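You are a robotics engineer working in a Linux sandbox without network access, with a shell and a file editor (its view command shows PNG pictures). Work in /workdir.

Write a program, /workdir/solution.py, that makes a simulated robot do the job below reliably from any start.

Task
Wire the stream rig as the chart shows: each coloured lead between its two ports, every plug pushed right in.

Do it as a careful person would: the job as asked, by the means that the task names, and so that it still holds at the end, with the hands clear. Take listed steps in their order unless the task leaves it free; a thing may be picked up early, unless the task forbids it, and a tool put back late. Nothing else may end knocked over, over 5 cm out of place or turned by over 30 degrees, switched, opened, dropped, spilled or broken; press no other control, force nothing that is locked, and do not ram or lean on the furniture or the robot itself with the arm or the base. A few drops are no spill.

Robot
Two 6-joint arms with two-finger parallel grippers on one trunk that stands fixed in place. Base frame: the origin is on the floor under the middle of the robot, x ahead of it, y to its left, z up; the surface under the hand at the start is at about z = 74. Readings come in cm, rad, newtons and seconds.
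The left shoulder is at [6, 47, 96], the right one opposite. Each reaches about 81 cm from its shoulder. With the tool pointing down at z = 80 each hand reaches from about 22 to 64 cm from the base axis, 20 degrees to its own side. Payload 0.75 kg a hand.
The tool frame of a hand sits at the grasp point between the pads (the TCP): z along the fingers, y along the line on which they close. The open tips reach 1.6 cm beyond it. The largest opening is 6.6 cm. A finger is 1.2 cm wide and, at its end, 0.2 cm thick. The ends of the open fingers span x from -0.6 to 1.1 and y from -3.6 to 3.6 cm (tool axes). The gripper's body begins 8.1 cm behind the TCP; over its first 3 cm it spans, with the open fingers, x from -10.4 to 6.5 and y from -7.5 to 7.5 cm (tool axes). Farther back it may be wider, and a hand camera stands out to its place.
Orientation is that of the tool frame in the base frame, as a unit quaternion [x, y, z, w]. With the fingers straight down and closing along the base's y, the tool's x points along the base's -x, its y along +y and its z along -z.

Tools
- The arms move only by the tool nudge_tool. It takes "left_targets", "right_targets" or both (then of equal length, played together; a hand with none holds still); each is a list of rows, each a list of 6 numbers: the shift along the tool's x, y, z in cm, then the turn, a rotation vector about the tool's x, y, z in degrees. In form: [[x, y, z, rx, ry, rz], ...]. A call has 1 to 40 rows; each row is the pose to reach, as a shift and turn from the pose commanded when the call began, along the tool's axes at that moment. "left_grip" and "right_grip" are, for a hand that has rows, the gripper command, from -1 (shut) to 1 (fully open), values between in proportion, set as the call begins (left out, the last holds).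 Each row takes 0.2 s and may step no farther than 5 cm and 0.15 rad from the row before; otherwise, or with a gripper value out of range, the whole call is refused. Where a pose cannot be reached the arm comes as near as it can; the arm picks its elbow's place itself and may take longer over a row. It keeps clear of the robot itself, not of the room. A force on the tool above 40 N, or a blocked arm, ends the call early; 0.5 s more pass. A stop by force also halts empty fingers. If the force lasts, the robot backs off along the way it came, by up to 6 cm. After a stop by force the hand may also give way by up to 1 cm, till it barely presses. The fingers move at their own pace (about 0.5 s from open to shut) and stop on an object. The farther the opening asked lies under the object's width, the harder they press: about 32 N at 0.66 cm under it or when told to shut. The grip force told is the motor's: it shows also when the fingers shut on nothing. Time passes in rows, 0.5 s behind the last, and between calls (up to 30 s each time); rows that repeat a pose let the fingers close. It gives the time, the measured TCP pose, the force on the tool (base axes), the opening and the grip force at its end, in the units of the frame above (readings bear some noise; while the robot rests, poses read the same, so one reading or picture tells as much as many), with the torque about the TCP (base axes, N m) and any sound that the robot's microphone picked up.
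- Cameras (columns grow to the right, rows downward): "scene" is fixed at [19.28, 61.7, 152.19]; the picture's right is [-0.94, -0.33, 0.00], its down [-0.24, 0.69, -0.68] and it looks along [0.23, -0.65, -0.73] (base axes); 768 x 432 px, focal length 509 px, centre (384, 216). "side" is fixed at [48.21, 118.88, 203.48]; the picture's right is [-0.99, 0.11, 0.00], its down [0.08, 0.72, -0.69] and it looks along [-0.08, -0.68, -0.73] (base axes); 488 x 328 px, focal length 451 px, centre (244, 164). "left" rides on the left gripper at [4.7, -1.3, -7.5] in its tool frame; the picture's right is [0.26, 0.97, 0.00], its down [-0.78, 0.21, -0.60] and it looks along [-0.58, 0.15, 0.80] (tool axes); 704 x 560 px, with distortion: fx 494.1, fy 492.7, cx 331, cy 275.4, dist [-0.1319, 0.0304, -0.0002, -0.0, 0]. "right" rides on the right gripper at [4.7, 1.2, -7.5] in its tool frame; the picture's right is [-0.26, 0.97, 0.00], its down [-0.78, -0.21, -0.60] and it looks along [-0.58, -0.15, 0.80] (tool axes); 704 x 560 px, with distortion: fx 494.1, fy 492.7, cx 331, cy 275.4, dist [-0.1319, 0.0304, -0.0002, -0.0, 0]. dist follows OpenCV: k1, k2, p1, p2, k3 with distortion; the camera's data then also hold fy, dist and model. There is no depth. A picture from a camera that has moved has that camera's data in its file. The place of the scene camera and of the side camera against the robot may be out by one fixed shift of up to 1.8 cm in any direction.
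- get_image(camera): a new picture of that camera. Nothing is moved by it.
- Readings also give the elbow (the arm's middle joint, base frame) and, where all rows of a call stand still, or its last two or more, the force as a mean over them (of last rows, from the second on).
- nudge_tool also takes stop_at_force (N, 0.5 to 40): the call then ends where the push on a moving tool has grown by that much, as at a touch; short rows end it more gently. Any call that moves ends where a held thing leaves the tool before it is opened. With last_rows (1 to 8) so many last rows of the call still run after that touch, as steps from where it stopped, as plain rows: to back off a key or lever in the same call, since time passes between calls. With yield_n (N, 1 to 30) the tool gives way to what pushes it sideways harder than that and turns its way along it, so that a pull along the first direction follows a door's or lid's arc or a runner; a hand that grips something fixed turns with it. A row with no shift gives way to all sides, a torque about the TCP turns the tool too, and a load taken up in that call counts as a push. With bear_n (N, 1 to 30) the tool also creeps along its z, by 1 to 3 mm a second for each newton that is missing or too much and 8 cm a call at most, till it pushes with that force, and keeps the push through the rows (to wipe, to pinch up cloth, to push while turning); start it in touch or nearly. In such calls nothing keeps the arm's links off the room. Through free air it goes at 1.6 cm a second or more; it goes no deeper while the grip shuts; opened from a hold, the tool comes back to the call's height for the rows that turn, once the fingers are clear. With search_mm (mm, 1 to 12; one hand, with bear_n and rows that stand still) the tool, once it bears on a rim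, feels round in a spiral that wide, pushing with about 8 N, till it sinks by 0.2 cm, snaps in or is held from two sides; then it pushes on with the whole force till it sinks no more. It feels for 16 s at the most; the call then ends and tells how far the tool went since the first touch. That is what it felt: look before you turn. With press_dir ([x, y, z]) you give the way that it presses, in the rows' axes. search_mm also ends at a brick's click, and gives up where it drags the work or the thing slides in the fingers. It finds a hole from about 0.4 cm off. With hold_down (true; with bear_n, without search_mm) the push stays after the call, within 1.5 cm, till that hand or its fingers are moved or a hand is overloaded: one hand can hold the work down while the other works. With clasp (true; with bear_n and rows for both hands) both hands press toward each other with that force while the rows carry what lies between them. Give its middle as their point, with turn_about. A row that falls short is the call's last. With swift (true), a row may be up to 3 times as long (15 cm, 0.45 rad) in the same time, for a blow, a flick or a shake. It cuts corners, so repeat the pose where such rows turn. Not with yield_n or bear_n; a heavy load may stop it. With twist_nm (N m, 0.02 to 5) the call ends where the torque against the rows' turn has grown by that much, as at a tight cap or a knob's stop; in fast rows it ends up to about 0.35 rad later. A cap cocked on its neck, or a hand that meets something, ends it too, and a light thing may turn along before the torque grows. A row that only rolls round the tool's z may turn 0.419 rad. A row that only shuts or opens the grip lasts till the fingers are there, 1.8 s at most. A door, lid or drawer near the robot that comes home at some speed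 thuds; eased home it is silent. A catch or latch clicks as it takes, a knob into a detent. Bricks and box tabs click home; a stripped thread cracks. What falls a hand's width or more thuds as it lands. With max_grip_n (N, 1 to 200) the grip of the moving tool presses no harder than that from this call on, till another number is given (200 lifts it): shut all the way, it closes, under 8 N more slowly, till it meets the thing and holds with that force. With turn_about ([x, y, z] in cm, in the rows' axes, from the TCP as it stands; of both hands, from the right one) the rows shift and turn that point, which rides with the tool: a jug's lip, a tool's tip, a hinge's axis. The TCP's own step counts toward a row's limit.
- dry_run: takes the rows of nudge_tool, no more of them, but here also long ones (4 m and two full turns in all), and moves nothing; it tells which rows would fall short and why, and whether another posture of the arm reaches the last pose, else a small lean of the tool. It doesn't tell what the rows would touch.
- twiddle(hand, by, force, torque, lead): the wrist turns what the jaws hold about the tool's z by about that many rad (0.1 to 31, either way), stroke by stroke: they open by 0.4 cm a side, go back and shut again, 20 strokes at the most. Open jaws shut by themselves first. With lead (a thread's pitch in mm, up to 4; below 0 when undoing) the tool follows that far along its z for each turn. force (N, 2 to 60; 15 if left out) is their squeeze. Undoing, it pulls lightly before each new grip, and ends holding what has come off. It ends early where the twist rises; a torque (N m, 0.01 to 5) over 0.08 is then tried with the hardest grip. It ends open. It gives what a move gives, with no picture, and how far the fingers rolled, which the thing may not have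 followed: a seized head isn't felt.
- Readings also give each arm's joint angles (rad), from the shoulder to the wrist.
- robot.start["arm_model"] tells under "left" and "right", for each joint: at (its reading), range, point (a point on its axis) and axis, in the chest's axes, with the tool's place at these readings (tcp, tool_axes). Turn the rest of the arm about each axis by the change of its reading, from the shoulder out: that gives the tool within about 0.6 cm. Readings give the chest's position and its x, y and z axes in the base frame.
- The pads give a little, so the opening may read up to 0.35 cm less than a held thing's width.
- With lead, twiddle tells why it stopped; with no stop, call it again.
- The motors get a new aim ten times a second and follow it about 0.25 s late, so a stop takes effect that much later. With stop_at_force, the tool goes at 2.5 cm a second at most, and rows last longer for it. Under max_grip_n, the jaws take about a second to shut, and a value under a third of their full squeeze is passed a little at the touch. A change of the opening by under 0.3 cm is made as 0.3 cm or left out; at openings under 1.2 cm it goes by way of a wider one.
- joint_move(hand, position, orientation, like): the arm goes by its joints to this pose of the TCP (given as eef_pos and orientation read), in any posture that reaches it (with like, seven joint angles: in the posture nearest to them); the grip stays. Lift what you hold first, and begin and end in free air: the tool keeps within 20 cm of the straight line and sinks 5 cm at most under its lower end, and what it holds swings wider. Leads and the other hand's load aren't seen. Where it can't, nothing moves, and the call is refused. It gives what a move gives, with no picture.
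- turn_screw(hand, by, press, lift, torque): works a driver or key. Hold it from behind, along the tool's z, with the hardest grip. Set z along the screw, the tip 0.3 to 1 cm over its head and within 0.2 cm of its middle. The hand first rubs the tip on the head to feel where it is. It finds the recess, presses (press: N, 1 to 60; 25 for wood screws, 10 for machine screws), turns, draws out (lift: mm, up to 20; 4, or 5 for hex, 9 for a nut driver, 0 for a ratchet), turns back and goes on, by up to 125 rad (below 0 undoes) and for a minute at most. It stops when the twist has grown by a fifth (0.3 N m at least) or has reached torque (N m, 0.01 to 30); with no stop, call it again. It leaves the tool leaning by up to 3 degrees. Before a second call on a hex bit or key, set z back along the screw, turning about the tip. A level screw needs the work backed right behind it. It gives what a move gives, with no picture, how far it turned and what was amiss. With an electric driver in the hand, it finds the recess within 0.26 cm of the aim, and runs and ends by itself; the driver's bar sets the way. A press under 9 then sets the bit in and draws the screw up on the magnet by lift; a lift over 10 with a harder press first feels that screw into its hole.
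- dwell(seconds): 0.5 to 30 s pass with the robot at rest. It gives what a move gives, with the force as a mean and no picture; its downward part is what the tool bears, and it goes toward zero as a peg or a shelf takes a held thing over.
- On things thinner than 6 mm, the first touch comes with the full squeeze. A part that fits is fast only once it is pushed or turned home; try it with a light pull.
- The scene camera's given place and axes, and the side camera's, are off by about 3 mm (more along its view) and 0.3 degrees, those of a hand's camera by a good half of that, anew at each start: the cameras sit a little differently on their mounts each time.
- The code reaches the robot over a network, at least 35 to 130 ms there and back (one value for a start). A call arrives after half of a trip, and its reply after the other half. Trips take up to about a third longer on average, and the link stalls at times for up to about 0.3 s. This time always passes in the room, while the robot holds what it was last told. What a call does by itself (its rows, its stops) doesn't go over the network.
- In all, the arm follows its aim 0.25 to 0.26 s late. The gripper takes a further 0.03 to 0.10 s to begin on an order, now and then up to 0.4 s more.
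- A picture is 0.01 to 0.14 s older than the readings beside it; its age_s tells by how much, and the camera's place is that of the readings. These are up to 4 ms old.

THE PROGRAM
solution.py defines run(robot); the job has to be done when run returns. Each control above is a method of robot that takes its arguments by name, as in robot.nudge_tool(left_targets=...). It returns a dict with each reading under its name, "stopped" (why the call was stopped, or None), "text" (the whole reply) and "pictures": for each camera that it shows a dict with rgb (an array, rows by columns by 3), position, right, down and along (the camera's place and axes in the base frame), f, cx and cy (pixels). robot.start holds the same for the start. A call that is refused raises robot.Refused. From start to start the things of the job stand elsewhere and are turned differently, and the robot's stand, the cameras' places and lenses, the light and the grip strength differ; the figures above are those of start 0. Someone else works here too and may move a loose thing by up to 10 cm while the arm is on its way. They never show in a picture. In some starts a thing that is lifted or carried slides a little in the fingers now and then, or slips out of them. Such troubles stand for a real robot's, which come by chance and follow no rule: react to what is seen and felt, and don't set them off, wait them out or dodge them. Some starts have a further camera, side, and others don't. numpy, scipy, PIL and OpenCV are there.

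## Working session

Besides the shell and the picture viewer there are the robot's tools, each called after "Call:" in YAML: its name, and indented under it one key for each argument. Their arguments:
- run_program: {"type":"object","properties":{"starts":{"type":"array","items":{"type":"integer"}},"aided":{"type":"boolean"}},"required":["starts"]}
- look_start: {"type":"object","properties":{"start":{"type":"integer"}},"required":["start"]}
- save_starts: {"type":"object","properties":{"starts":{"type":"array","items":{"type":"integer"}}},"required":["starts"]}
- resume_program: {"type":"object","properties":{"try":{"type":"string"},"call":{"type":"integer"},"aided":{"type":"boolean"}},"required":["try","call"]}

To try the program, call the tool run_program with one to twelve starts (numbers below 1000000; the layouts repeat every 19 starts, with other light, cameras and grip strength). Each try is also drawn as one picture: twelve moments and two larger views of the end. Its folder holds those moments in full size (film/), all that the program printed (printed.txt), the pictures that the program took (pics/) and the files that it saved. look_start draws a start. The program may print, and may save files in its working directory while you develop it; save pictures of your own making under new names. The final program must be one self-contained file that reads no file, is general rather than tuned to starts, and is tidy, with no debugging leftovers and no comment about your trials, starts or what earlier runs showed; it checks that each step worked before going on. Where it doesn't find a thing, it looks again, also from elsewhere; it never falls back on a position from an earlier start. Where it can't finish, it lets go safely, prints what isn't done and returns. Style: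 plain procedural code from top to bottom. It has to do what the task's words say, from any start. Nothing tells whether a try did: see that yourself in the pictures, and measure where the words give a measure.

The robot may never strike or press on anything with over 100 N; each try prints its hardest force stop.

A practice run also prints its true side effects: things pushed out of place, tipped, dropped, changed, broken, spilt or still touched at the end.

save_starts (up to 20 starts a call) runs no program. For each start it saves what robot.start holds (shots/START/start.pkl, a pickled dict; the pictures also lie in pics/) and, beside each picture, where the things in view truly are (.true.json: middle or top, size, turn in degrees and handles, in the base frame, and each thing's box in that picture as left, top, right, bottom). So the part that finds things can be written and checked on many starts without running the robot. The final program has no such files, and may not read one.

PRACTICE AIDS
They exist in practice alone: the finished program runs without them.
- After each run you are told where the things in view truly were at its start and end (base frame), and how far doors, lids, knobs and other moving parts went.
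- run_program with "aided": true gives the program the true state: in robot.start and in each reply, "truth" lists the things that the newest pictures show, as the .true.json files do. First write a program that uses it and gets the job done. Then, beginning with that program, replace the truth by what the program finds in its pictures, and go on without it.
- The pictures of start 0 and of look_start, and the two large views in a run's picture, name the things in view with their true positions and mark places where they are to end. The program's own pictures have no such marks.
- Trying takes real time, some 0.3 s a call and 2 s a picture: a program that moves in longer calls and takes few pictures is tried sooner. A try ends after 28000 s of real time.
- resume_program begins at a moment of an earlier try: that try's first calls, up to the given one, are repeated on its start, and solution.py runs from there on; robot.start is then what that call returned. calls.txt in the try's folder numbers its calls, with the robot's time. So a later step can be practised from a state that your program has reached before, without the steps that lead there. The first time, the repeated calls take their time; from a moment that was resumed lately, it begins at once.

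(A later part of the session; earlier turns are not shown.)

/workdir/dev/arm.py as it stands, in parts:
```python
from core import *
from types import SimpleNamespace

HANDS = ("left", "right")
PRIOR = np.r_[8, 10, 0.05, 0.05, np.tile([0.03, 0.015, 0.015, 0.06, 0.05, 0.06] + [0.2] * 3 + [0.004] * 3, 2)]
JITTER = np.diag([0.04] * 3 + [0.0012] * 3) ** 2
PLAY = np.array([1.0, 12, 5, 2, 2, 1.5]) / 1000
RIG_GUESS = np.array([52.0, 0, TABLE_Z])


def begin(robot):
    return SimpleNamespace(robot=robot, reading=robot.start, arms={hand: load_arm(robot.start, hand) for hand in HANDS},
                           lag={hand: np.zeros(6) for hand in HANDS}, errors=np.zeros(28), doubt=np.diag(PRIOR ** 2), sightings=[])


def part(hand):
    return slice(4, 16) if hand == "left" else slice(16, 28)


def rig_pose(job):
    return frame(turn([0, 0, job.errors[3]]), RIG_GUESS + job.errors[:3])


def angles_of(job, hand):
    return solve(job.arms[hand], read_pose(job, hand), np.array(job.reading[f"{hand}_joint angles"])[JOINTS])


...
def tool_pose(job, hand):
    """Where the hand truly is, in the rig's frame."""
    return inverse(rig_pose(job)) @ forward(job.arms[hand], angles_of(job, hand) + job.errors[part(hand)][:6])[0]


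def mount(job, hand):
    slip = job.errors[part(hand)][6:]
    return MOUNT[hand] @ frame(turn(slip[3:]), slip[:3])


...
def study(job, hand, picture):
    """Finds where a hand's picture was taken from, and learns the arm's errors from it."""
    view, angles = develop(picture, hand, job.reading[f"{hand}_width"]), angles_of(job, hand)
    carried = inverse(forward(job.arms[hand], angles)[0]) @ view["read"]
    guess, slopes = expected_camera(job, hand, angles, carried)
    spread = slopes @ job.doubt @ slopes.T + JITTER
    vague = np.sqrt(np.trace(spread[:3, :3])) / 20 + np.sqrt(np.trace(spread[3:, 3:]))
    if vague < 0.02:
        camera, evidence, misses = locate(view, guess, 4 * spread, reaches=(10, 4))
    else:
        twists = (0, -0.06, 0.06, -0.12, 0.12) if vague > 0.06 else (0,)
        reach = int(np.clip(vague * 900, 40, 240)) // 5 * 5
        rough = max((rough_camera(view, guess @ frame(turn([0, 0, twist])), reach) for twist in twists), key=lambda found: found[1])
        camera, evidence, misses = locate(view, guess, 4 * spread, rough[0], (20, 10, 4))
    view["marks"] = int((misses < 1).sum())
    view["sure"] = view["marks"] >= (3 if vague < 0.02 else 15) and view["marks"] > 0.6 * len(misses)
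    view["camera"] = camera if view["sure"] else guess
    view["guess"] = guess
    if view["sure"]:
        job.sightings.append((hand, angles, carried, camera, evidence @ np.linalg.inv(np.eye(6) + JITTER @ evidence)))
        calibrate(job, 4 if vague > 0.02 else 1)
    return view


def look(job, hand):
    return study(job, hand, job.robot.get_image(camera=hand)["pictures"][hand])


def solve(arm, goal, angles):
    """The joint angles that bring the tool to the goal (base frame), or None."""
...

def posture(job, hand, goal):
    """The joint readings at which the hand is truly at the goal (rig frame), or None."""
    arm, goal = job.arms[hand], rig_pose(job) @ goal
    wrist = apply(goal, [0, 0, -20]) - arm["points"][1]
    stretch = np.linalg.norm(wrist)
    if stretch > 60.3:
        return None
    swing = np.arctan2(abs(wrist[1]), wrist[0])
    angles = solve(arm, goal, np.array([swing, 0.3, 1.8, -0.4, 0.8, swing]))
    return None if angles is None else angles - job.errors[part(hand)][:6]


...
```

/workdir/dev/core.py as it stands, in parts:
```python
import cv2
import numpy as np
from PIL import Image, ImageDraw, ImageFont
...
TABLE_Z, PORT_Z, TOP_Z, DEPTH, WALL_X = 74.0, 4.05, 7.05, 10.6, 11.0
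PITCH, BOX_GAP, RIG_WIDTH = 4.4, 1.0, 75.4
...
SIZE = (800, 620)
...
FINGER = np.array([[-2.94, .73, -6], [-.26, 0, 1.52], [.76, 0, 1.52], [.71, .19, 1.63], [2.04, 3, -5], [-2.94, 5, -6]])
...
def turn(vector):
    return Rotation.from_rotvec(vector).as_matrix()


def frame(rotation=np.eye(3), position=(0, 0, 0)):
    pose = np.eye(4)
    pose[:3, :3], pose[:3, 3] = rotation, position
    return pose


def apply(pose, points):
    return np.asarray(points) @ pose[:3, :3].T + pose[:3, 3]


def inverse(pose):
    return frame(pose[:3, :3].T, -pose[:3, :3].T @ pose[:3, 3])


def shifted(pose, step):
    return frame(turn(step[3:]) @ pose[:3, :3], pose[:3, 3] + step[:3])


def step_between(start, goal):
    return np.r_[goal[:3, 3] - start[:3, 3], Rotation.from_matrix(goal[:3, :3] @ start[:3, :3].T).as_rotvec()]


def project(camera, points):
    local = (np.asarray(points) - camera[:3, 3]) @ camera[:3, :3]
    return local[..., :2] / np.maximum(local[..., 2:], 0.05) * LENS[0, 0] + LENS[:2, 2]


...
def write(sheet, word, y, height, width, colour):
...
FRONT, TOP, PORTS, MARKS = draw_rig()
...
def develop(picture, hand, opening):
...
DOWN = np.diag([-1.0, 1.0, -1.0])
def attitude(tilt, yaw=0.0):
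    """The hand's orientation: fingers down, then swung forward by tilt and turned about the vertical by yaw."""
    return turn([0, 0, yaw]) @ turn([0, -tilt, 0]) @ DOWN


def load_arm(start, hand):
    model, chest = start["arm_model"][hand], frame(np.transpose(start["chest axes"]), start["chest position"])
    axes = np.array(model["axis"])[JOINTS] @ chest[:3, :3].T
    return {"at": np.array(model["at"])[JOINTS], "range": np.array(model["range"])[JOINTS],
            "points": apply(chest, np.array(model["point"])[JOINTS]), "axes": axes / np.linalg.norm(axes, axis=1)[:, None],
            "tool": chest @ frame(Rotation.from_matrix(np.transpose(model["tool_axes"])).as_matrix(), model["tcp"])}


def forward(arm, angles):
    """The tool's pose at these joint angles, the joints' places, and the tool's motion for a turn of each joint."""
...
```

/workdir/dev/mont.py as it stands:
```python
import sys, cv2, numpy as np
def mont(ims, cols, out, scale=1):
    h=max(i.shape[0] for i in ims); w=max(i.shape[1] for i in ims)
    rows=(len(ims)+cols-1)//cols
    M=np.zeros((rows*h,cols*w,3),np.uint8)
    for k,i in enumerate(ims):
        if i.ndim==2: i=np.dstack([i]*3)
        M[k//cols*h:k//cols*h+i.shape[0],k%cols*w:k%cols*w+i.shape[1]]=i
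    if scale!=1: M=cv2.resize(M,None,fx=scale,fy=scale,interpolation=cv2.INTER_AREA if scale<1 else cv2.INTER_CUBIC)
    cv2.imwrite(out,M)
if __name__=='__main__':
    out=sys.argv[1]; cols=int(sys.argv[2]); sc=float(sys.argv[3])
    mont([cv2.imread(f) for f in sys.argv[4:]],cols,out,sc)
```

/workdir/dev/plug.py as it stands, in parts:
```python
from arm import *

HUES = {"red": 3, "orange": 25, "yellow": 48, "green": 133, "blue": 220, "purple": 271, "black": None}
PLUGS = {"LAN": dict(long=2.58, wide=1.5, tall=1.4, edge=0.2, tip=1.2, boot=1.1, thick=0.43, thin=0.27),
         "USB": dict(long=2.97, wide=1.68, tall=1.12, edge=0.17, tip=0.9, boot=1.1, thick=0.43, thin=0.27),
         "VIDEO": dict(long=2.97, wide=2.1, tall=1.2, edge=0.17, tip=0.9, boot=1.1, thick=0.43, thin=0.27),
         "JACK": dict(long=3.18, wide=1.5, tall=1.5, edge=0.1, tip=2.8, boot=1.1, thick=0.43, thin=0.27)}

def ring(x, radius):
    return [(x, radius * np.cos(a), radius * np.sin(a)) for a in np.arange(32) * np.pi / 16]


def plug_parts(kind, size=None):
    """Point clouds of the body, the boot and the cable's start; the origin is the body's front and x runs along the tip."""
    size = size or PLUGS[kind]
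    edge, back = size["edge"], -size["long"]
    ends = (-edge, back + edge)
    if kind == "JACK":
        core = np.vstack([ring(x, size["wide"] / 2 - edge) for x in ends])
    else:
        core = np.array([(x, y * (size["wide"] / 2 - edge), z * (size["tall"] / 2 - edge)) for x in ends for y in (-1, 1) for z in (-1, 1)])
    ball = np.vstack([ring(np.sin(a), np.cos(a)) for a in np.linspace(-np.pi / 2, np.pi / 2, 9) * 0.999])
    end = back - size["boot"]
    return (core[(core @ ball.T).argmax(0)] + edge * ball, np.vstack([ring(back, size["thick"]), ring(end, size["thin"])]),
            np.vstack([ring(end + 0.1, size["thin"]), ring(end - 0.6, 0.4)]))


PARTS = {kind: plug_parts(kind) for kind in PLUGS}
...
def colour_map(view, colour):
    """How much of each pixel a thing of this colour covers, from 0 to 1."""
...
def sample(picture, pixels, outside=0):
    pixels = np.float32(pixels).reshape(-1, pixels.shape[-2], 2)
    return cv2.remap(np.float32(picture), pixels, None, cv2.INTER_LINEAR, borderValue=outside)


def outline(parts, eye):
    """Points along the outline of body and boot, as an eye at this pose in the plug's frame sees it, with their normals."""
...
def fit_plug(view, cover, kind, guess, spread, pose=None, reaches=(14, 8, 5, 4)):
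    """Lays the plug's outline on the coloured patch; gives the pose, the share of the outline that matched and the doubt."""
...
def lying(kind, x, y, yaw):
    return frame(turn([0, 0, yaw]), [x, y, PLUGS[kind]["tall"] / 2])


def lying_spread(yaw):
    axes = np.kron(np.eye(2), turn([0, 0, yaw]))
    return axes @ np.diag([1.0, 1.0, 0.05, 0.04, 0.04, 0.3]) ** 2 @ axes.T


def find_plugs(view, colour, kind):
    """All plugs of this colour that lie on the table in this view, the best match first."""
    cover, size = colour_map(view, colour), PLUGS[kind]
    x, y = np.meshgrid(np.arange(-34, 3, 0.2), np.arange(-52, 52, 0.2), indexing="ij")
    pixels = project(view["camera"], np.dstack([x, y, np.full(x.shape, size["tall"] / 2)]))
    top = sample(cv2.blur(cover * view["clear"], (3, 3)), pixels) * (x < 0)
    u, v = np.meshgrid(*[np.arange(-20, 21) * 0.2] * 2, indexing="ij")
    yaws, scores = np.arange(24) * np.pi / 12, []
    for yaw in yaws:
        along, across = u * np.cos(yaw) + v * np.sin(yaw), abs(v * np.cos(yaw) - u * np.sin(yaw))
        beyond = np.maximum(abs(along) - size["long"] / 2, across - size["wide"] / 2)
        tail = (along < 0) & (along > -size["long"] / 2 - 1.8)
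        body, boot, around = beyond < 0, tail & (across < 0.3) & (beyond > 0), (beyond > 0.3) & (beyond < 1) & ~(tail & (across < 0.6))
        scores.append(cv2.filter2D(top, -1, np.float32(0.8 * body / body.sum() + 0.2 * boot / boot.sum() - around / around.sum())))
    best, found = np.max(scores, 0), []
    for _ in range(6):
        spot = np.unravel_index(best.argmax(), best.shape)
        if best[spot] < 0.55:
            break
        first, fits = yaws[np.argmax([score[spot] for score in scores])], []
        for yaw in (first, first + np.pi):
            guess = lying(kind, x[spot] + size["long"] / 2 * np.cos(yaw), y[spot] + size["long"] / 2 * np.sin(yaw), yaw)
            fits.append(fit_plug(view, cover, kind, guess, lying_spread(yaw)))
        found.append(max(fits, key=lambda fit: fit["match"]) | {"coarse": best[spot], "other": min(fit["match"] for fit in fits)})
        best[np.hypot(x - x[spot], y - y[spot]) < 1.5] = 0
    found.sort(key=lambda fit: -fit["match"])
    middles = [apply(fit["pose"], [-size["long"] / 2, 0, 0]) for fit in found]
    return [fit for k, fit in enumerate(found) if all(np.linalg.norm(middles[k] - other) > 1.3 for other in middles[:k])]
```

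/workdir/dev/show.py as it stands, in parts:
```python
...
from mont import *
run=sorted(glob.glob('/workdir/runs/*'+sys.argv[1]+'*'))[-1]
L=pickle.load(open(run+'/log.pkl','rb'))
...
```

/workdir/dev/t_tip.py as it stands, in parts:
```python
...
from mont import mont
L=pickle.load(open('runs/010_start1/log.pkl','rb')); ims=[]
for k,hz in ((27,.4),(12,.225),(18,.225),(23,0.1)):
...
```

View /workdir/view/a.png

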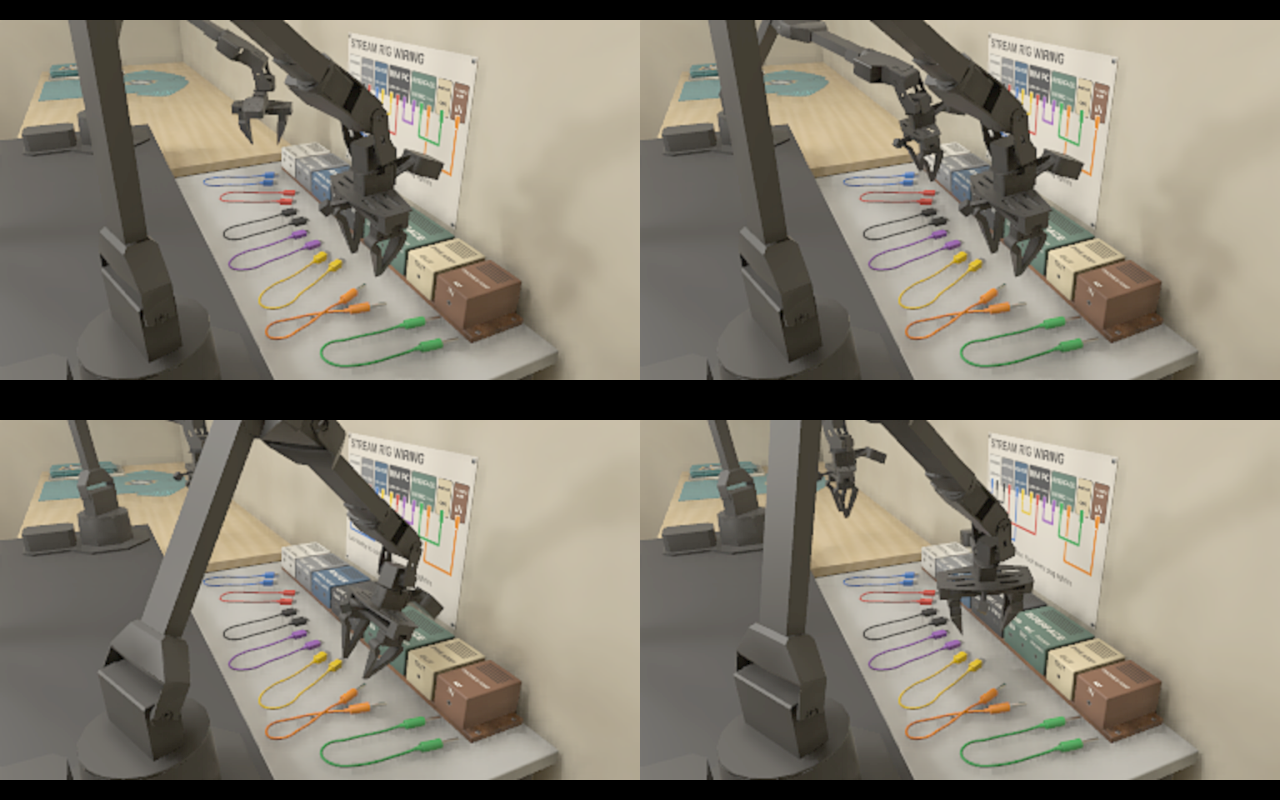

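```bash
cd /workdir; mkdir -p src; python3 - <<'EOF'
core=open('dev/core.py').read(); arm=open('dev/arm.py').read(); plug=open('dev/plug.py').read()
core=core.replace("import cv2\n",'from types import SimpleNamespace\n\nimport cv2\n',1)
open('src/1_core.py','w').write(core)
arm=arm.replace("from core import *\nfrom types import SimpleNamespace\n\n","")
a=arm.index("def begin(robot)"); b=arm.index("def part(hand)")
arm=arm[:a]+'''class Amiss(Exception):
    """A step did not work."""


'''+arm[b:]
a=arm.index("def posture(")
arm=arm[:a]+'''def posture(job, hand, goal, seed=None):
    """The true joint angles at which the hand is at the goal (rig frame) and how far the arm is stretched; None out of reach."""
    arm, goal = job.arms[hand], rig_pose(job) @ goal
    wrist = apply(goal, [0, 0, -20]) - arm["points"][1]
    stretch = np.linalg.norm(wrist)
    if stretch > 60.3:
        return None, stretch
    if seed is None:
        swing = np.arctan2(abs(wrist[1]), wrist[0])
        seed = np.array([swing, 0.3, 1.8, 0, 1.0, swing])
        pose, _, motion = forward(arm, seed)
        seed[5] += motion[3:, 5] @ step_between(pose, goal)[3:]
    return solve(arm, goal, seed), stretch


def hand_points(opening):
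    shares = np.linspace(0, 1, 9)[:, None]
    finger = np.vstack([FINGER[a] + shares * (FINGER[b] - FINGER[a]) for a, b in ((1, 0), (1, 5), (2, 4))]) + [0, opening / 2, 0]
    half = np.vstack([finger, HAND_BODY])
    return np.vstack([half, half * [1, -1, 1]])


def clearance(goal, opening):
    """The least gap between the hand and the rig, the wall or (the fingers apart) the table."""
    points = apply(goal, hand_points(opening))
    to_boxes = np.max([-points[:, 0], points[:, 2] - TOP_Z, abs(points[:, 1]) - RIG_WIDTH / 2 - 2], 0)
    return min(to_boxes.min(), WALL_X - 0.5 - points[:, 0].max(), apply(goal, HAND_BODY)[:, 2].min() - 0.8)


def strain(job, hand, goal, opening):
    """A cost for holding this pose: infinite if it can't be held, high near the arm's limits."""
    if clearance(goal, opening) < 0.25:
        return np.inf
    angles, stretch = posture(job, hand, goal)
    if angles is None or stretch > 59.9 or angles[4] < 0.22 or abs(angles[3]) > 2.2 or abs(angles[5]) > 2.85:
        return np.inf
    return max(0, stretch - 56) ** 2 / 4 + 12 * max(0, 0.55 - angles[4])


def nudge(job, hand, rows, opening=None, **options):
    if opening is not None:
        options[f"{hand}_grip"] = float(np.clip(opening / 3.3 - 1, -1, 1))
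    job.reading = job.robot.nudge_tool(**{f"{hand}_targets": rows}, **options)
    if job.reading["stopped"]:
        job.lag[hand] = np.zeros(6)
    return job.reading["stopped"]


def grip(job, hand, opening):
    nudge(job, hand, [[0.0] * 6], opening)
    return job.reading[f"{hand}_width"]


def go(job, hand, goal, pace=3.0, opening=None):
    """One straight move to the goal, with each joint aimed beyond it by the lag that its friction causes."""
    arm, lag, now, offsets = job.arms[hand], job.lag[hand], angles_of(job, hand), job.errors[part(hand)][:6]
    start, angles = tool_pose(job, hand), now + offsets
    way = step_between(start, goal)
    for share in np.linspace(0, 1, 2 + int(np.abs(way / [12, 12, 12, 0.4, 0.4, 0.4]).max()))[1:]:
        angles, _ = posture(job, hand, shifted(start, share * way), angles)
        if angles is None:
            raise Amiss(f"the {hand} hand can't reach {goal[:3, 3].round(1)}")
    angles = angles - offsets
    job.lag[hand] = np.where(abs(angles - now) > 0.0006, np.sign(angles - now) * PLAY, lag)
    move = inverse(forward(arm, now + lag)[0]) @ forward(arm, angles + job.lag[hand])[0]
    shift, spin = move[:3, 3], Rotation.from_matrix(move[:3, :3]).as_rotvec()
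    count = int(min(40, max(1, np.ceil(np.linalg.norm(shift) / pace), np.ceil(np.linalg.norm(spin) / 0.12))))
    stop = nudge(job, hand, [(np.r_[shift, np.degrees(spin)] * k / count).tolist() for k in range(1, count + 1)], opening)
    if stop:
        raise Amiss(stop)


def settle(job, hand, goal, tolerance=0.15, tries=4, pace=3.0, opening=None):
    """Moves to the goal and corrects till the hand is within the tolerance; gives the distance that is left."""
    for _ in range(tries):
        go(job, hand, goal, pace, opening)
        left, opening = np.linalg.norm(tool_pose(job, hand)[:3, 3] - goal[:3, 3]), None
        if left < tolerance:
            break
    return left


def raised(pose, height):
    return frame(pose[:3, :3], [*pose[:2, 3], max(pose[2, 3], height)])


def travel(job, hand, goal, opening=None):
    """Takes the empty hand over the leads to the goal."""
    here = tool_pose(job, hand)
    if here[2, 3] < TRAVEL_Z - 1.5:
        go(job, hand, raised(here, TRAVEL_Z))
    if goal[2, 3] < TRAVEL_Z - 1.5:
        go(job, hand, raised(goal, TRAVEL_Z), 4.0, opening)
    go(job, hand, goal, 4.0, opening)


def park(job, hand):
    goal = inverse(rig_pose(job)) @ frame(DOWN, [30, 38 * SIDE[hand], 100])
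    if np.linalg.norm(tool_pose(job, hand)[:3, 3] - goal[:3, 3]) > 4:
        travel(job, hand, goal, 6.6)


def take_turn(job, hand):
    park(job, HANDS[hand == "left"])
'''
arm=arm.replace('HANDS = ("left", "right")\n','''HANDS = ("left", "right")
SIDE = {"left": 1, "right": -1}
TRAVEL_Z = 9.5
HAND_BODY = np.array([[-10.6, 2.5, -8.1], [-10.6, 2.5, -14], [-3.5, 7.5, -8.1], [3.5, 7.5, -8.1], [6.5, 3, -8.1], [5, 3, -6.8]])
''')
open('src/2_arm.py','w').write(arm)
plug=plug.replace("from arm import *\n\n","")
a=plug.index('PLUGS = {'); b=plug.index('def ring')
plug=plug[:a]+'''PLUGS = {"LAN": dict(long=2.58, wide=1.51, tall=1.41, edge=0.2, tip=1.15),
         "USB": dict(long=2.97, wide=1.68, tall=1.12, edge=0.17, tip=0.92),
         "VIDEO": dict(long=2.97, wide=2.08, tall=1.2, edge=0.19, tip=0.92),
         "JACK": dict(long=3.18, wide=1.5, tall=1.5, edge=0.1, tip=3.0)}
BOOT = 0.9


'''+plug[b:]
plug=plug.replace('def plug_parts(kind, size=None)','def plug_parts(kind)').replace('size = size or PLUGS[kind]','size = PLUGS[kind]')
plug=plug.replace('back - size["boot"]','back - BOOT').replace('size["thick"]','0.41').replace('size["thin"]','0.28')
plug=plug.replace("np.diag([1.0, 1.0, 0.05, 0.04, 0.04, 0.3])","np.diag([1.0, 1.0, 0.1, 0.05, 0.05, 0.3])")
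plug=plug.replace('''    u, v = np.meshgrid(*[np.arange(-20, 21)''','''    if cv2.blur(top, (7, 7)).max() < 0.55:
        return []
    u, v = np.meshgrid(*[np.arange(-20, 21)''')
open('src/3_plug.py','w').write(plug)
EOF
cat > src/4_job.py <<'EOF'
CHART_SCALE = 0.531
CARRY_Z = 6.6
PUSH = {"LAN": 20, "USB": 20, "VIDEO": 20, "JACK": 20}


def read_chart(views):
    """The colour of the lead at each port, from the row of plug marks on the chart; None if it can't be made out."""
    z, y = np.meshgrid(np.arange(14, 40, 0.1), np.arange(-40, 40, 0.1), indexing="ij")
    wall = np.dstack([np.full(z.shape, WALL_X), y, z])
    totals, counts = np.zeros((len(HUES), *z.shape)), np.zeros(z.shape)
    for view in views:
        pixels = project(view["camera"], wall)
        seen = sample(view["free"], pixels) > 0.99
        totals += [sample(colour_map(view, colour), pixels) * seen for colour in HUES]
        counts += seen
    covers = np.array([cv2.blur(total / np.maximum(counts, 1), (5, 15)) for total in totals])
    ink, unseen = covers.max(0), cv2.blur(np.float32(counts == 0), (5, 15))
    marks = np.int32(np.round([10 * CHART_SCALE * port["y"] for port in PORTS]))
    gaps = (marks[1:] + marks[:-1]) // 2
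    score = np.mean([np.roll(ink, -k, 1) for k in marks], 0) - np.mean([np.roll(ink + unseen, -k, 1) for k in gaps], 0)
    row, column = np.unravel_index(score[:, 200:-200].argmax(), score[:, 200:-200].shape)
    found = covers[:, row, column + 200 + marks]
    wiring = [list(HUES)[k] for k in found.argmax(0)]
    pairs = [[port["kind"] for port, lead in zip(PORTS, wiring) if lead == colour] for colour in set(wiring)]
    clear = (found.max(0) - np.sort(found, 0)[-2]).min() > 0.3
    return wiring if clear and all(len(kinds) == 2 and kinds[0] == kinds[1] for kinds in pairs) else None


def first_reachable(job, hand, poses):
    return next((pose for pose in poses if np.isfinite(strain(job, hand, pose, 6.6))), None)


def view_from(job, hand, x, y, z, tilt):
    """A picture from about this place, or from the nearest one that the hand can reach."""
    pose = first_reachable(job, hand, (frame(attitude(np.radians(tilt + more)), [x, y + SIDE[hand] * aside, z])
                                       for aside in range(0, 40, 3) for more in (0, 10, -10)))
    if pose is None:
        raise Amiss(f"the {hand} hand can't get to its lookout")
    take_turn(job, hand)
    travel(job, hand, pose, 6.6)
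    return look(job, hand)


def find_bearings(job):
    """Finds the rig, learns each arm's errors and reads the chart; gives the pictures of the table that were taken."""
    for hand in HANDS:
        study(job, hand, job.robot.start["pictures"][hand])
    tables, walls = [], []
    for attempt in range(3):
        for hand in HANDS:
            side = SIDE[hand]
            views = [view_from(job, hand, x - 2 * attempt, side * (y + 3 * attempt), z, tilt)
                     for x, y, z, tilt in ((-19, 11, 22, 0), (-15, 5, 14, 35), (-19, 32, 22, 0))]
            tables += views[::2]
            walls.append(view_from(job, hand, -15 + 2 * attempt, side * (9 + 3 * attempt), 34 - 3 * attempt, 50))
        job.wiring = read_chart(walls) or read_chart(walls[-2:])
        if job.wiring and all(sum(sighting[0] == hand for sighting in job.sightings) >= 3 for hand in HANDS):
            return tables
    raise Amiss("the rig or its chart can't be made out")


def open_ports(job, colour):
    return [k for k, lead in enumerate(job.wiring) if lead == colour and k not in job.done]


def kind_of(job, colour):
    return PORTS[job.wiring.index(colour)]["kind"]


def seat(port, out=0.0):
    return frame(position=[-out, PORTS[port]["y"], PORT_Z])


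def middle(plug):
    return apply(plug["pose"], [-PLUGS[plug["kind"]]["long"] / 2, 0, 0])


def in_sight(view, points):
    ahead = (points - view["camera"][:3, 3]) @ view["camera"][:3, 2] > 1
    return ahead & (sample(view["free"], project(view["camera"], points))[0] > 0.99)


def note_plugs(job, view):
    """Brings the list of loose plugs up to date with what this picture shows."""
    hidden = np.zeros(SIZE[::-1], np.uint8)
    for port in job.done:
        corners = project(view["camera"], apply(seat(port), np.vstack(PARTS[PORTS[port]["kind"]][:2]) * [1, 1.2, 1.2]))
        cv2.fillPoly(hidden, [cv2.convexHull(np.int32(np.clip(corners, -5000, 5000)))], 1)
    view["clear"] = view["clear"] & (hidden == 0)
    for colour in sorted(set(job.wiring)):
        kind, wanted = kind_of(job, colour), len(open_ports(job, colour))
        seen = [fit | {"colour": colour, "kind": kind, "view": id(view)} for fit in (find_plugs(view, colour, kind) if wanted else [])
                if fit["match"] > 0.7 and fit["seen"] > 0.6]
        kept = [plug for plug in job.loose if plug["colour"] == colour
                and not in_sight(view, apply(plug["pose"], np.array([[0.3, 0, 0], [-4, 0, 0], [-1.5, 1, 0], [-1.5, -1, 0]]))).all()
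                and all(np.linalg.norm(middle(plug) - middle(other)) > 2 for other in seen)]
        job.loose = [plug for plug in job.loose if plug["colour"] != colour] + (seen + kept)[:wanted]


def missing(job):
    return [colour for colour in sorted(set(job.wiring))
            if sum(plug["colour"] == colour for plug in job.loose) < len(open_ports(job, colour))]


def survey(job, colours):
    """Looks over the table, from other places each time, till the plugs of these colours are all found."""
    job.surveys += 1
    near = np.mean([job.last_seen.get(colour, 0) for colour in colours])
    x, aside = ((-19, 0), (-24, 5), (-14, -5))[job.surveys % 3]
    for y in sorted(np.array([33, 11, -11, -33]) + aside, key=lambda y: abs(y - near)):
        note_plugs(job, view_from(job, "left" if y + rig_pose(job)[1, 3] > 0 else "right", x, y, 22, 0))
        if not set(colours) & set(missing(job)):
            break


def hold(kind, tilt, back=0.0, lift=0.2):
    """The hand's pose in the plug's frame: the pads on the body's sides, their lowest corner a little above its underside."""
    sine, cosine, size = np.sin(tilt), np.cos(tilt), PLUGS[kind]
    z = lift - size["tall"] / 2 + 1.6 * cosine + 0.76 * sine
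    depth = (z - 0.25 * sine - 0.1) / cosine
    return frame(attitude(tilt), [0.25 * cosine - depth * sine - size["long"] / 2 - 0.2 - back, 0, z])


def upright(plug):
    """The plug's pose without its roll, and no lower than the table."""
    yaw, pitch, _ = Rotation.from_matrix(plug["pose"][:3, :3]).as_euler("ZYX")
    position = plug["pose"][:3, 3] + [0, 0, max(0, PLUGS[plug["kind"]]["tall"] / 2 - middle(plug)[2])]
    return frame(Rotation.from_euler("ZY", [yaw, pitch]).as_matrix(), position)


def lookout(grasp):
    return raised(grasp @ frame(position=[1.0, 0, -7.0]), 7.5)


def choose_grip(job, plug, target):
    """The cheapest hand and tilt with which the plug can be both taken and brought to the target pose."""
    kind, best = plug["kind"], (np.inf, None, None)
    wide = PLUGS[kind]["wide"]
    for hand in HANDS:
        for tilt in np.radians([15, 10, 20, 25, 30, 35, 40]):
            grasp, end = upright(plug) @ hold(kind, tilt), target @ hold(kind, tilt)
            cost = 3 * abs(tilt - np.radians(17))
            for pose, opening in ((end, wide), (grasp, wide + 1.4), (lookout(grasp), 6.6), (raised(grasp, CARRY_Z + 1), wide),
                                  (raised(end, CARRY_Z + 1) @ frame(position=[2, 0, 0]), wide)):
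                cost += strain(job, hand, pose, opening) if cost < best[0] else 0
            if cost < best[0]:
                best = (cost, hand, tilt)
    return best


def port_for(job, plug):
    ports = open_ports(job, plug["colour"])
    mates = [other for other in job.loose if other["colour"] == plug["colour"] and other is not plug]
    if len(ports) == 2 and mates:
        return ports[int(middle(mates[0])[1] > middle(plug)[1])]
    return min(ports, key=lambda port: abs(PORTS[port]["y"] - middle(plug)[1]))


def urgency(job, plug):
    """Low for the plug that is best taken next: one that later leads would cover, and that covers no other itself."""
    port, place = port_for(job, plug), middle(plug)
    others = [middle(other) for other in job.loose if other is not plug]
    covered = sum(np.clip(4 - abs(other[1] - PORTS[port]["y"]), 0, 1) * np.clip((other[0] + 11) / 4, 0, 1) for other in others)
    begun = len(open_ports(job, plug["colour"])) == 1
    return 4 * covered - 0.1 * place[0] - 2 * begun + 0.03 * abs(place[1] - job.last_y) + 3 * job.failures[plug["colour"]]


def resting_place(job, plug, port):
    """A free place on the table to which one hand can bring the plug and from which it can be taken to its port."""
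    others = np.array([middle(other) for other in job.loose if other is not plug] + [[0, 99, 0]])
    places = [(x, y) for x in (-13, -10, -7) for y in np.arange(-38, 39, 2.0)]

    def cost(place):
        room = np.hypot((others[:, 0] - place[0] + 1.5) / 2, others[:, 1] - place[1]).min()
        return 4 * max(0, 4 - room) + 0.1 * abs(place[1] - PORTS[port]["y"]) + 0.05 * abs(place[1] - middle(plug)[1]) + 0.1 * abs(place[0] + 10)
    for x, y in sorted(places, key=cost):
        there = plug | {"pose": lying(plug["kind"], x, y, 0)}
        if choose_grip(job, plug, there["pose"])[0] < 6 and choose_grip(job, there, seat(port))[0] < 12:
            return there["pose"]
    raise Amiss(f"the {plug['colour']} plug is out of reach")


def find_again(job, hand, plug, tilt):
    """Goes over the plug and gives it as it is seen from there."""
    take_turn(job, hand)
    for _ in range(3):
        travel(job, hand, lookout(upright(plug) @ hold(plug["kind"], tilt)), 6.6)
        view = look(job, hand)
        note_plugs(job, view)
        seen = [other for other in job.loose if other["colour"] == plug["colour"] and other["view"] == id(view)]
        if not seen:
            break
        before, plug = plug, min(seen, key=lambda other: np.linalg.norm(middle(other) - middle(plug)))
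        if np.linalg.norm(middle(plug) - middle(before)) < 2.5:
            return plug
    job.loose = [other for other in job.loose if other is not plug]
    raise Amiss(f"the {plug['colour']} plug is not where it was seen")


def pick_up(job, hand, plug, tilt):
    """Grips the plug by the sides of its body and lifts it; gives its pose in the hand."""
    kind, wide = plug["kind"], PLUGS[plug["kind"]]["wide"]
    grasp = upright(plug) @ hold(kind, tilt)
    settle(job, hand, raised(grasp, grasp[2, 3] + 2.2), 0.25, opening=wide + 1.4)
    left = settle(job, hand, grasp, 0.15, 3, 1.2)
    job.loose = [other for other in job.loose if other is not plug]
    width = grip(job, hand, 0)
    if left > 0.6 or not -0.3 < width - wide < 0.1:
        grip(job, hand, wide + 1.4)
        raise Amiss(f"the {plug['colour']} plug was not gripped properly")
    held = inverse(tool_pose(job, hand)) @ upright(plug)
    forward_x, forward_z = held[0, 0], held[2, 0]
    held = frame(attitude(np.arctan2(forward_z, -forward_x)).T, held[:3, 3] * [1, 0, 1])
    job.held = (hand, kind, held)
    go(job, hand, raised(tool_pose(job, hand), CARRY_Z + 1), 1.5)
    return held


def see_held(job, hand, colour, kind, held):
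    """A picture of the plug in the fingers; gives the hand's pose and the plug's pose in it."""
    if job.reading[f"{hand}_width"] < PLUGS[kind]["wide"] - 0.5:
        job.held = None
        raise Amiss(f"the {colour} plug slipped out")
    view = look(job, hand)
    tool, cover = view["camera"] @ inverse(mount(job, hand)), colour_map(view, colour)
    axes = np.kron(np.eye(2), (tool @ held)[:3, :3])
    spread = axes @ np.diag([0.5, 0.2, 0.3, 0.015, 0.06, 0.012]) ** 2 @ axes.T
    best = fit_plug(view, cover, kind, tool @ held, spread, reaches=(20, 10, 5, 4))
    if best["match"] < 0.8:
        starts = [tool @ held @ frame(turn([0, pitch, 0]), [x, 0, -1.5 * pitch]) for x in (-0.7, 0, 0.7) for pitch in (-0.25, 0, 0.25)]
        best = max([best] + [fit_plug(view, cover, kind, start, spread, reaches=(20, 10, 5, 4)) for start in starts], key=lambda fit: fit["match"])
    view["fit"] = (kind, best)
    if best["match"] < 0.55:
        raise Amiss(f"the {colour} plug can't be made out in the fingers")
    job.held = (hand, kind, inverse(tool) @ best["pose"])
    return tool, job.held[2]


def push_in(job, hand, colour, port, held):
    """Brings the held plug before its port, lines it up and pushes it home."""
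    kind = PORTS[port]["kind"]
    tip = PLUGS[kind]["tip"]
    go(job, hand, raised(seat(port, tip + 2) @ inverse(held), CARRY_Z + 1), 2.0)
    settle(job, hand, seat(port, tip + 1.2) @ inverse(held), 0.3, 2, 1.5)
    for attempt in range(4):
        tool, held = see_held(job, hand, colour, kind, held)
        trim = tool_pose(job, hand) @ inverse(tool)
        if clearance(seat(port) @ inverse(held), PLUGS[kind]["wide"]) < 0.05:
            raise Amiss(f"the {colour} plug sits too deep in the fingers")
        settle(job, hand, trim @ seat(port, tip + 1.0) @ inverse(held), 0.12, 3)
        go(job, hand, trim @ seat(port, tip + 0.25) @ inverse(held), 0.5)
        way = tool_pose(job, hand)[0, :3]
        nudge(job, hand, [[0.0] * 6] * 3, bear_n=PUSH[kind] + 3 * attempt, search_mm=4 + attempt, press_dir=way.tolist())
        snapped = "heard" in job.reading["text"]
        tool, held = see_held(job, hand, colour, kind, held)
        if snapped or (tool @ held)[0, 3] > -0.12:
            return
        go(job, hand, shifted(tool_pose(job, hand), np.r_[-tip - 1 - (tool @ held)[0, 3], 0, 0, 0, 0, 0]), 1.0)
    raise Amiss(f"the {colour} plug did not go into {PORTS[port]['name']}")


def let_go(job, hand, kind):
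    grip(job, hand, PLUGS[kind]["wide"] + 1.1)
    job.held = None
    here = tool_pose(job, hand)
    go(job, hand, frame(here[:3, :3], here[:3, 3] + [-0.5, 0, 3]), 1.5)


def put_down(job, place=None):
    """Lays the held plug on the table, at the given place or else under the hand and clear of the rig."""
    hand, kind, held = job.held
    if job.reading[f"{hand}_width"] > 0.5:
        now = tool_pose(job, hand) @ held
        if place is None:
            place = lying(kind, min(now[0, 3], -9), now[1, 3], np.arctan2(now[1, 0], now[0, 0]))
        goal = place @ inverse(held)
        go(job, hand, raised(goal, tool_pose(job, hand)[2, 3]), 2.0)
        settle(job, hand, raised(goal, goal[2, 3] + 0.15), 0.3, 2, 1.5)
    let_go(job, hand, kind)


def gap_at(view, colour, port):
    """How far the plug stands out of its port in this picture; None if no plug is seen there."""
    kind, cover = PORTS[port]["kind"], colour_map(view, colour)
    spread = np.diag([0.6, 0.06, 0.04, 0.02, 0.02, 0.02]) ** 2
    fit = max((fit_plug(view, cover, kind, seat(port, out), spread) for out in np.arange(0, PLUGS[kind]["tip"], 0.5)), key=lambda fit: fit["match"])
    view["fit"] = (kind, fit)
    return -fit["pose"][0, 3] if fit["match"] > 0.55 and fit["seen"] > 0.4 else None


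def connect(job, plug):
    """Takes one plug to its port, or to where the other hand can take it on."""
    colour, kind, port = plug["colour"], plug["kind"], port_for(job, plug)
    job.last_y = job.last_seen[colour] = middle(plug)[1]
    target = seat(port) if choose_grip(job, plug, seat(port))[0] < 14 else resting_place(job, plug, port)
    _, hand, tilt = choose_grip(job, plug, target)
    plug = find_again(job, hand, plug, tilt)
    held = pick_up(job, hand, plug, tilt)
    if target[2, 3] < PORT_Z:
        put_down(job, target)
        job.loose.append(plug | {"pose": target})
        return
    push_in(job, hand, colour, port, held)
    let_go(job, hand, kind)
    travel(job, hand, lookout(seat(port) @ hold(kind, tilt)), 6.6)
    view = look(job, hand)
    gap = gap_at(view, colour, port)
    print(colour, PORTS[port]["name"], "gap", gap)
    if gap is None:
        raise Amiss(f"the {colour} plug did not stay in {PORTS[port]['name']}")
    job.done.add(port)
    job.last_y = PORTS[port]["y"]
    note_plugs(job, view)


def recover(job):
    """Lays down what is held and lifts the hands."""
    if job.held:
        try:
            put_down(job)
        except Amiss:
            grip(job, job.held[0], 3.2) if job.held else None
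            job.held = None


def run(robot):
    job = SimpleNamespace(robot=robot, reading=robot.start, arms={hand: load_arm(robot.start, hand) for hand in HANDS},
                          lag={hand: np.zeros(6) for hand in HANDS}, errors=np.zeros(28), doubt=np.diag(PRIOR ** 2), sightings=[],
                          wiring=None, done=set(), loose=[], held=None, failures=dict.fromkeys(HUES, 0), surveys=0,
                          last_seen={}, last_y=0.0)
    for view in find_bearings(job):
        note_plugs(job, view)
    print(job.wiring)
    for _ in range(30):
        if len(job.done) == len(PORTS):
            break
        plug = None
        try:
            if missing(job):
                survey(job, missing(job))
            if job.loose:
                plug = min(job.loose, key=lambda plug: urgency(job, plug))
                connect(job, plug)
        except Amiss as trouble:
            print("AMISS", trouble)
            if plug:
                job.failures[plug["colour"]] += 1
            recover(job)
    for hand in HANDS:
        park(job, hand)
    print("not done:", [port["name"] for k, port in enumerate(PORTS) if k not in job.done])
EOF
cat > src/debug_tail.py <<'EOF'

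# ---------------- development wrapper ----------------
import pickle, time, sys, traceback
np.set_printoptions(precision=2, suppress=True, linewidth=200)
_LOG, _TR, _JOB = [], open("trace.txt", "w"), []
def _t(*a): print(*a, file=_TR, flush=True)
def _ypr(p): return np.degrees(Rotation.from_matrix(p[:3, :3]).as_euler("ZYX"))
def _wrap(name, after=None, before=None):
    f = globals()[name]
    def g(*a, **k):
        if before: before(*a, **k)
        r = f(*a, **k)
        if after: after(r, *a, **k)
        return r
    globals()[name] = g
def _caller():
    n = [f.name for f in traceback.extract_stack() if f.name not in ("g", "_caller", "<lambda>") and not f.name.startswith("_a")]
    return "/".join(n[n.index("_run") + 2:][-3:]) if "_run" in n else ""
def _a_study(v, job, hand, pic):
    if not _JOB: _JOB.append(job)
    ok, jpg = cv2.imencode(".png", pic["rgb"], [cv2.IMWRITE_PNG_COMPRESSION, 1])
    _LOG.append(dict(tag=_caller(), hand=hand, pic={k: x for k, x in pic.items() if k != "rgb"}, png=jpg, camera=v["camera"], tool=v["camera"] @ inverse(mount(job, hand)),
                     width=job.reading[hand + "_width"], done=set(job.done), loose=[(p["colour"], p["pose"]) for p in job.loose], fits=[], errors=job.errors.copy(), clock=job.reading["clock"]))
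    v["id"] = len(_LOG) - 1
    d = step_between(v["guess"], v["camera"]) if "guess" in v else np.zeros(6)
    _t(f"   pic {v['id']} {hand[0]} {_LOG[-1]['tag']} marks {v['marks']} {v['sure']}", d[:3])
def _a_nudge(stop, job, hand, rows, opening=None, **k):
    r = job.reading; T = tool_pose(job, hand); e = Rotation.from_matrix(T[:3, :3] @ DOWN.T).as_euler("ZXY", degrees=True)
    extra = " ".join(l for l in r["text"].split("\n") if not l.startswith(("left", "right", "chest", "clock", "stop")))
    _t(f"      {r['clock']:.1f} {hand[0]} {_caller()}", T[:3, 3], (e * [1, 1, -1]).round(0), "F", np.round(r[hand + "_contact_force"]), "w", r[hand + "_width"], (stop or "")[:110], extra)
def _a_note(r, job, v):
    _LOG[v["id"]]["fits"] += [(p["kind"], p["pose"], p["match"]) for p in job.loose if p.get("view") == id(v) or p.get("view") is v]
    _t("   loose", " ".join(f"{p['colour'][:3]}({middle(p)[0]:.1f},{middle(p)[1]:.1f},{_ypr(p['pose'])[0]:.0f};{p['match']:.2f})" for p in job.loose))
def _a_fit(fit, v, cover, kind, *a, **k):
    v.setdefault("all", []).append((kind, fit))
def _best(v):
    kind, fit = max(v["all"], key=lambda f: f[1]["match"]); _LOG[v["id"]]["fits"].append((kind, fit["pose"], fit["match"]))
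    return f"at {fit['pose'][:3, 3]} ypr {_ypr(fit['pose']).round(1)} match {fit['match']:.2f} seen {fit['seen']:.2f}"
_V = []
_wrap("study", lambda v, *a: (_V.__setitem__(slice(None), [v]), _a_study(v, *a))); _wrap("nudge", _a_nudge); _wrap("note_plugs", _a_note); _wrap("fit_plug", _a_fit)
_wrap("see_held", lambda r, job, hand, colour, kind, held: _t("   held", _best(_V[0]), "shift", (inverse(held) @ r[1])[:3, 3], _ypr(inverse(held) @ r[1]).round(1)))
_wrap("gap_at", lambda r, v, c, p: _t("   gap", c, p, r, _best(v)))
_wrap("connect", before=lambda job, plug: _t(f"== {job.reading['clock']:.0f}s connect", plug["colour"], middle(plug), _ypr(plug["pose"]).round(0), "port", port_for(job, plug), PORTS[port_for(job, plug)]["y"]))
_init = Amiss.__init__
def _amiss(self, *a): _t("!! AMISS", *a); _init(self, *a)
Amiss.__init__ = _amiss
_main = run
def _run(robot):
    t = time.time()
    try: _main(robot)
    finally:
        pickle.dump(_LOG, open("log.pkl", "wb")); print(f"real {time.time() - t:.0f}s pics {len(_LOG)}")
        if _JOB: _t("rig", rig_pose(_JOB[0])[:3, 3], _JOB[0].errors[3], _JOB[0].errors)
run = _run
EOF
cat > build.sh <<'EOF'
#!/bin/bash
cd /workdir
python3 - "$1" <<'PY'
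import sys,glob
s="\n\n".join(open(f).read().strip("\n")+"\n" for f in sorted(glob.glob('src/[0-9]_*.py')))
open('dev/sol.py','w').write(s)
open('solution.py','w').write(s+("" if sys.argv[1]=="final" else open('src/debug_tail.py').read()))
PY
python3 -c "import sys; sys.path.insert(0,'dev'); import sol"
EOF
chmod +x build.sh; ./build.sh dbg; cat > dev/t_plan.py <<'EOF'
import sys,pickle,time; sys.path.insert(0,'/workdir/dev')
from sol import *
np.set_printoptions(precision=2,suppress=True,linewidth=200)
st=pickle.load(open('shots/0/start.pkl','rb'))
job=SimpleNamespace(arms={h:load_arm(st,h) for h in HANDS},errors=np.zeros(28))
for rx,ry in((3,0),(3,-5),(-4,8)):
    job.errors[:2]=rx,ry; t=time.time(); out=[]
    for k,p in enumerate(PORTS):
        c,h,ti=choose_grip(job,dict(kind=p['kind'],pose=lying(p['kind'],-6,p['y'],0)),seat(k)); out.append(f"{h and h[0]}{ti and np.degrees(ti):.0f}/{c:.1f}" if h else 'none')
    print(out,time.time()-t)
job.errors[:2]=0
for y in (30,10,0):
  print([(lambda r:f"{r[1] and r[1][0]}{np.degrees(r[2] or 0):.0f}/{r[0]:.1f}")(choose_grip(job,dict(kind='USB',pose=lying('USB',-9,y,np.radians(a))),seat(7 if y<20 else 3))) for a in range(-180,180,30)])
for h in HANDS: print([strain(job,h,frame(attitude(np.radians(t)),[x,SIDE[h]*y,z]),6.6) for x,y,z,t in ((-19, 11, 22, 0), (-15, 5, 14, 35), (-19, 32, 22, 0),(-15,9,34,50))])
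EOF
python3 dev/t_plan.py
```

```text
['l10/0.6', 'l10/0.4', 'l15/0.2', 'l15/0.1', 'l15/0.1', 'l15/0.1', 'l30/0.9', 'r40/1.9', 'r30/0.7', 'r15/0.1', 'r15/0.1', 'r15/0.1', 'r10/0.4', 'r10/0.5'] 0.13940000534057617
['l10/0.4', 'l10/0.4', 'l15/0.1', 'l15/0.1', 'l20/0.2', 'l30/0.7', 'r40/1.6', 'r25/0.6', 'r15/0.1', 'r15/0.1', 'r15/0.1', 'r15/0.2', 'r10/0.4', 'r10/1.0'] 0.15197467803955078
['l10/3.2', 'l10/2.7', 'l10/2.0', 'l10/1.3', 'l10/0.4', 'l15/0.1', 'l15/0.1', 'l15/0.1', 'l15/0.1', 'r20/0.2', 'r15/0.1', 'r15/0.1', 'r15/0.1', 'r10/1.0'] 0.14266300201416016
['l15/0.1', 'l15/0.1', 'l15/0.1', 'l15/0.1', 'l10/0.9', 'l10/1.8', 'l10/1.4', 'l15/0.1', 'l15/0.1', 'l15/0.1', 'l15/0.1', 'None0/inf']
['None0/inf', 'None0/inf', 'l25/4.4', 'l40/1.3', 'l25/9.8', 'l25/9.8', 'l40/1.3', 'r35/1.1', 'r30/1.5', 'r40/1.2', 'None0/inf', 'None0/inf']
['None0/inf', 'None0/inf', 'l25/4.8', 'l40/1.3', 'l25/5.5', 'l30/4.2', 'r35/1.1', 'r25/2.8', 'r25/4.0', 'r35/1.1', 'r25/3.2', 'None0/inf']
[0.0, 0.0, 0.0, 0.0]
[0.0, 0.0, 0.0, 0.0]
```

Call:
run_program:
  starts: [17]

```text
start 17: the program crashed; ended at 76 s after 54 calls; force stops 0; side effects: none; picture: runs/011_start17/film.png
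truly, at the start (base frame, cm): blue lead middle [41.1, 33.5, 74.3]; blue plug middle [48.9, 40.8, 74.7], turned -61.0 degrees; blue plug middle [51.4, 36.2, 74.7], turned -61.0 degrees; red lead middle [31.7, 26.9, 74.3]; red plug middle [42.1, 27.0, 74.5], turned -102.0 degrees; red plug middle [40.9, 22.0, 74.5], turned -104.0 degrees; black lead middle [33.8, 12.7, 74.3]; black plug middle [43.2, 16.6, 74.6], turned -83.0 degrees; black plug middle [43.9, 11.4, 74.6], turned -83.0 degrees; purple lead middle [39.0, 4.3, 74.3]; purple plug middle [48.9, 7.3, 74.5], turned -87.0 degrees; purple plug middle [49.2, 2.1, 74.5], turned -87.0 degrees; yellow lead middle [38.2, -13.8, 74.3]; yellow plug middle [45.5, -6.4, 74.7], turned -59.0 degrees; yellow plug middle [48.2, -10.8, 74.7], turned -59.0 degrees; orange lead middle [39.1, -24.6, 74.3]
truly, at the end (base frame, cm): blue lead middle [41.1, 33.5, 74.3]; blue plug middle [48.9, 40.8, 74.7], turned -61.0 degrees; blue plug middle [51.4, 36.2, 74.7], turned -61.0 degrees; red lead middle [31.7, 26.9, 74.3]; red plug middle [42.1, 27.0, 74.5], turned -102.0 degrees; red plug middle [40.9, 22.0, 74.5], turned -104.0 degrees; black lead middle [33.8, 12.7, 74.3]; black plug middle [43.2, 16.6, 74.6], turned -83.0 degrees; black plug middle [43.9, 11.4, 74.6], turned -83.0 degrees; purple lead middle [39.0, 4.3, 74.3]; purple plug middle [48.9, 7.3, 74.5], turned -87.0 degrees; purple plug middle [49.2, 2.1, 74.5], turned -87.0 degrees; yellow lead middle [38.2, -13.8, 74.3]; yellow plug middle [45.5, -6.4, 74.7], turned -59.0 degrees; yellow plug middle [48.2, -10.8, 74.7], turned -59.0 degrees; orange lead middle [39.1, -24.6, 74.3]
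real 63s pics 26
Traceback (most recent call last):
  File "solution.py", line 1051, in _run
    try: _main(robot)
         ~~~~~^^^^^^^
  File "solution.py", line 981, in run
    for view in find_bearings(job):
                ~~~~~~~~~~~~~^^^^^
  File "solution.py", line 709, in find_bearings
    raise Amiss("the rig or its chart can't be made out")
<run_path>.Amiss: the rig or its chart can't be made out
```

```bash
cd /workdir; cat > dev/rl.py <<'EOF'
import sys,pickle,glob; sys.path.insert(0,'/workdir/dev')
from sol import *
from mont import mont
np.set_printoptions(precision=2,suppress=True,linewidth=200)
def rundir(tag): return sorted(glob.glob('/workdir/runs/*'+tag))[-1]
def load(tag): return pickle.load(open(rundir(tag)+'/log.pkl','rb'))
def view_of(e):
    pic=dict(e['pic'],rgb=cv2.imdecode(e['png'],1)); v=develop(pic,e['hand'],e['width']); v['camera']=e['camera']; return v
def bgr(v): return np.uint8(255*np.clip(v['rgb'][...,::-1]/255,0,1)**.7).copy()
def draw(v,kind,pose,im,col=(0,255,255)):
    pts,n=outline(PARTS[kind],inverse(pose)@v['camera'])
    for p in project(v['camera'],apply(pose,pts)): cv2.circle(im,tuple(np.int32(np.clip(p,-999,1999)*16)),14,col,-1,cv2.LINE_AA,4)
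    return im
def ypr(p): return np.degrees(Rotation.from_matrix(p[:3,:3]).as_euler('ZYX'))
if __name__=='__main__':
    L=load(sys.argv[1]); cols=int(sys.argv[2]); sc=float(sys.argv[3]); crop=sys.argv[4]; ims=[]
    for k in sys.argv[5:]:
        e=L[int(k)]; v=view_of(e); im=bgr(v)
        for kind,pose,m in e['fits']: draw(v,kind,pose,im)
        if crop!='-':
            a,b,c,d=map(int,crop.split(',')); im=im[b:d,a:c].copy()
        cv2.putText(im,k+' '+e['tag'].replace('/look/study','').split('/')[-1],(3,int(16/sc)),0,.5/sc,(0,255,255),max(1,int(1/sc+.4))); ims.append(im)
    mont(ims,cols,'/workdir/view/a.png',sc)
EOF
grep pic runs/011_start17/trace.txt | head -12; python3 dev/rl.py start17 4 0.5 - 2 3 4 5 6 7 8 9
```

```text
   pic 0 l find_bearings marks 96 True [-1.62 -2.18  0.04]
   pic 1 r find_bearings marks 89 True [-0.42  0.14  0.47]
   pic 2 l find_bearings/view_from/look marks 67 True [-0.04 -0.06 -0.03]
   pic 3 l find_bearings/view_from/look marks 43 True [-0.05 -0.04  0.14]
   pic 4 l find_bearings/view_from/look marks 44 True [ 0.   -0.03 -0.03]
   pic 5 l find_bearings/view_from/look marks 3 True [-0.02 -0.    0.03]
   pic 6 r find_bearings/view_from/look marks 67 True [-0.06 -0.07 -0.04]
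   pic 7 r find_bearings/view_from/look marks 41 True [-0.1  -0.15 -0.14]
   pic 8 r find_bearings/view_from/look marks 32 True [ 0.09 -0.03  0.04]
   pic 9 r find_bearings/view_from/look marks 2 False [0. 0. 0.]
   pic 10 l find_bearings/view_from/look marks 75 True [-0.04 -0.   -0.02]
   pic 11 l find_bearings/view_from/look marks 40 True [-0.03 -0.02  0.04]
```

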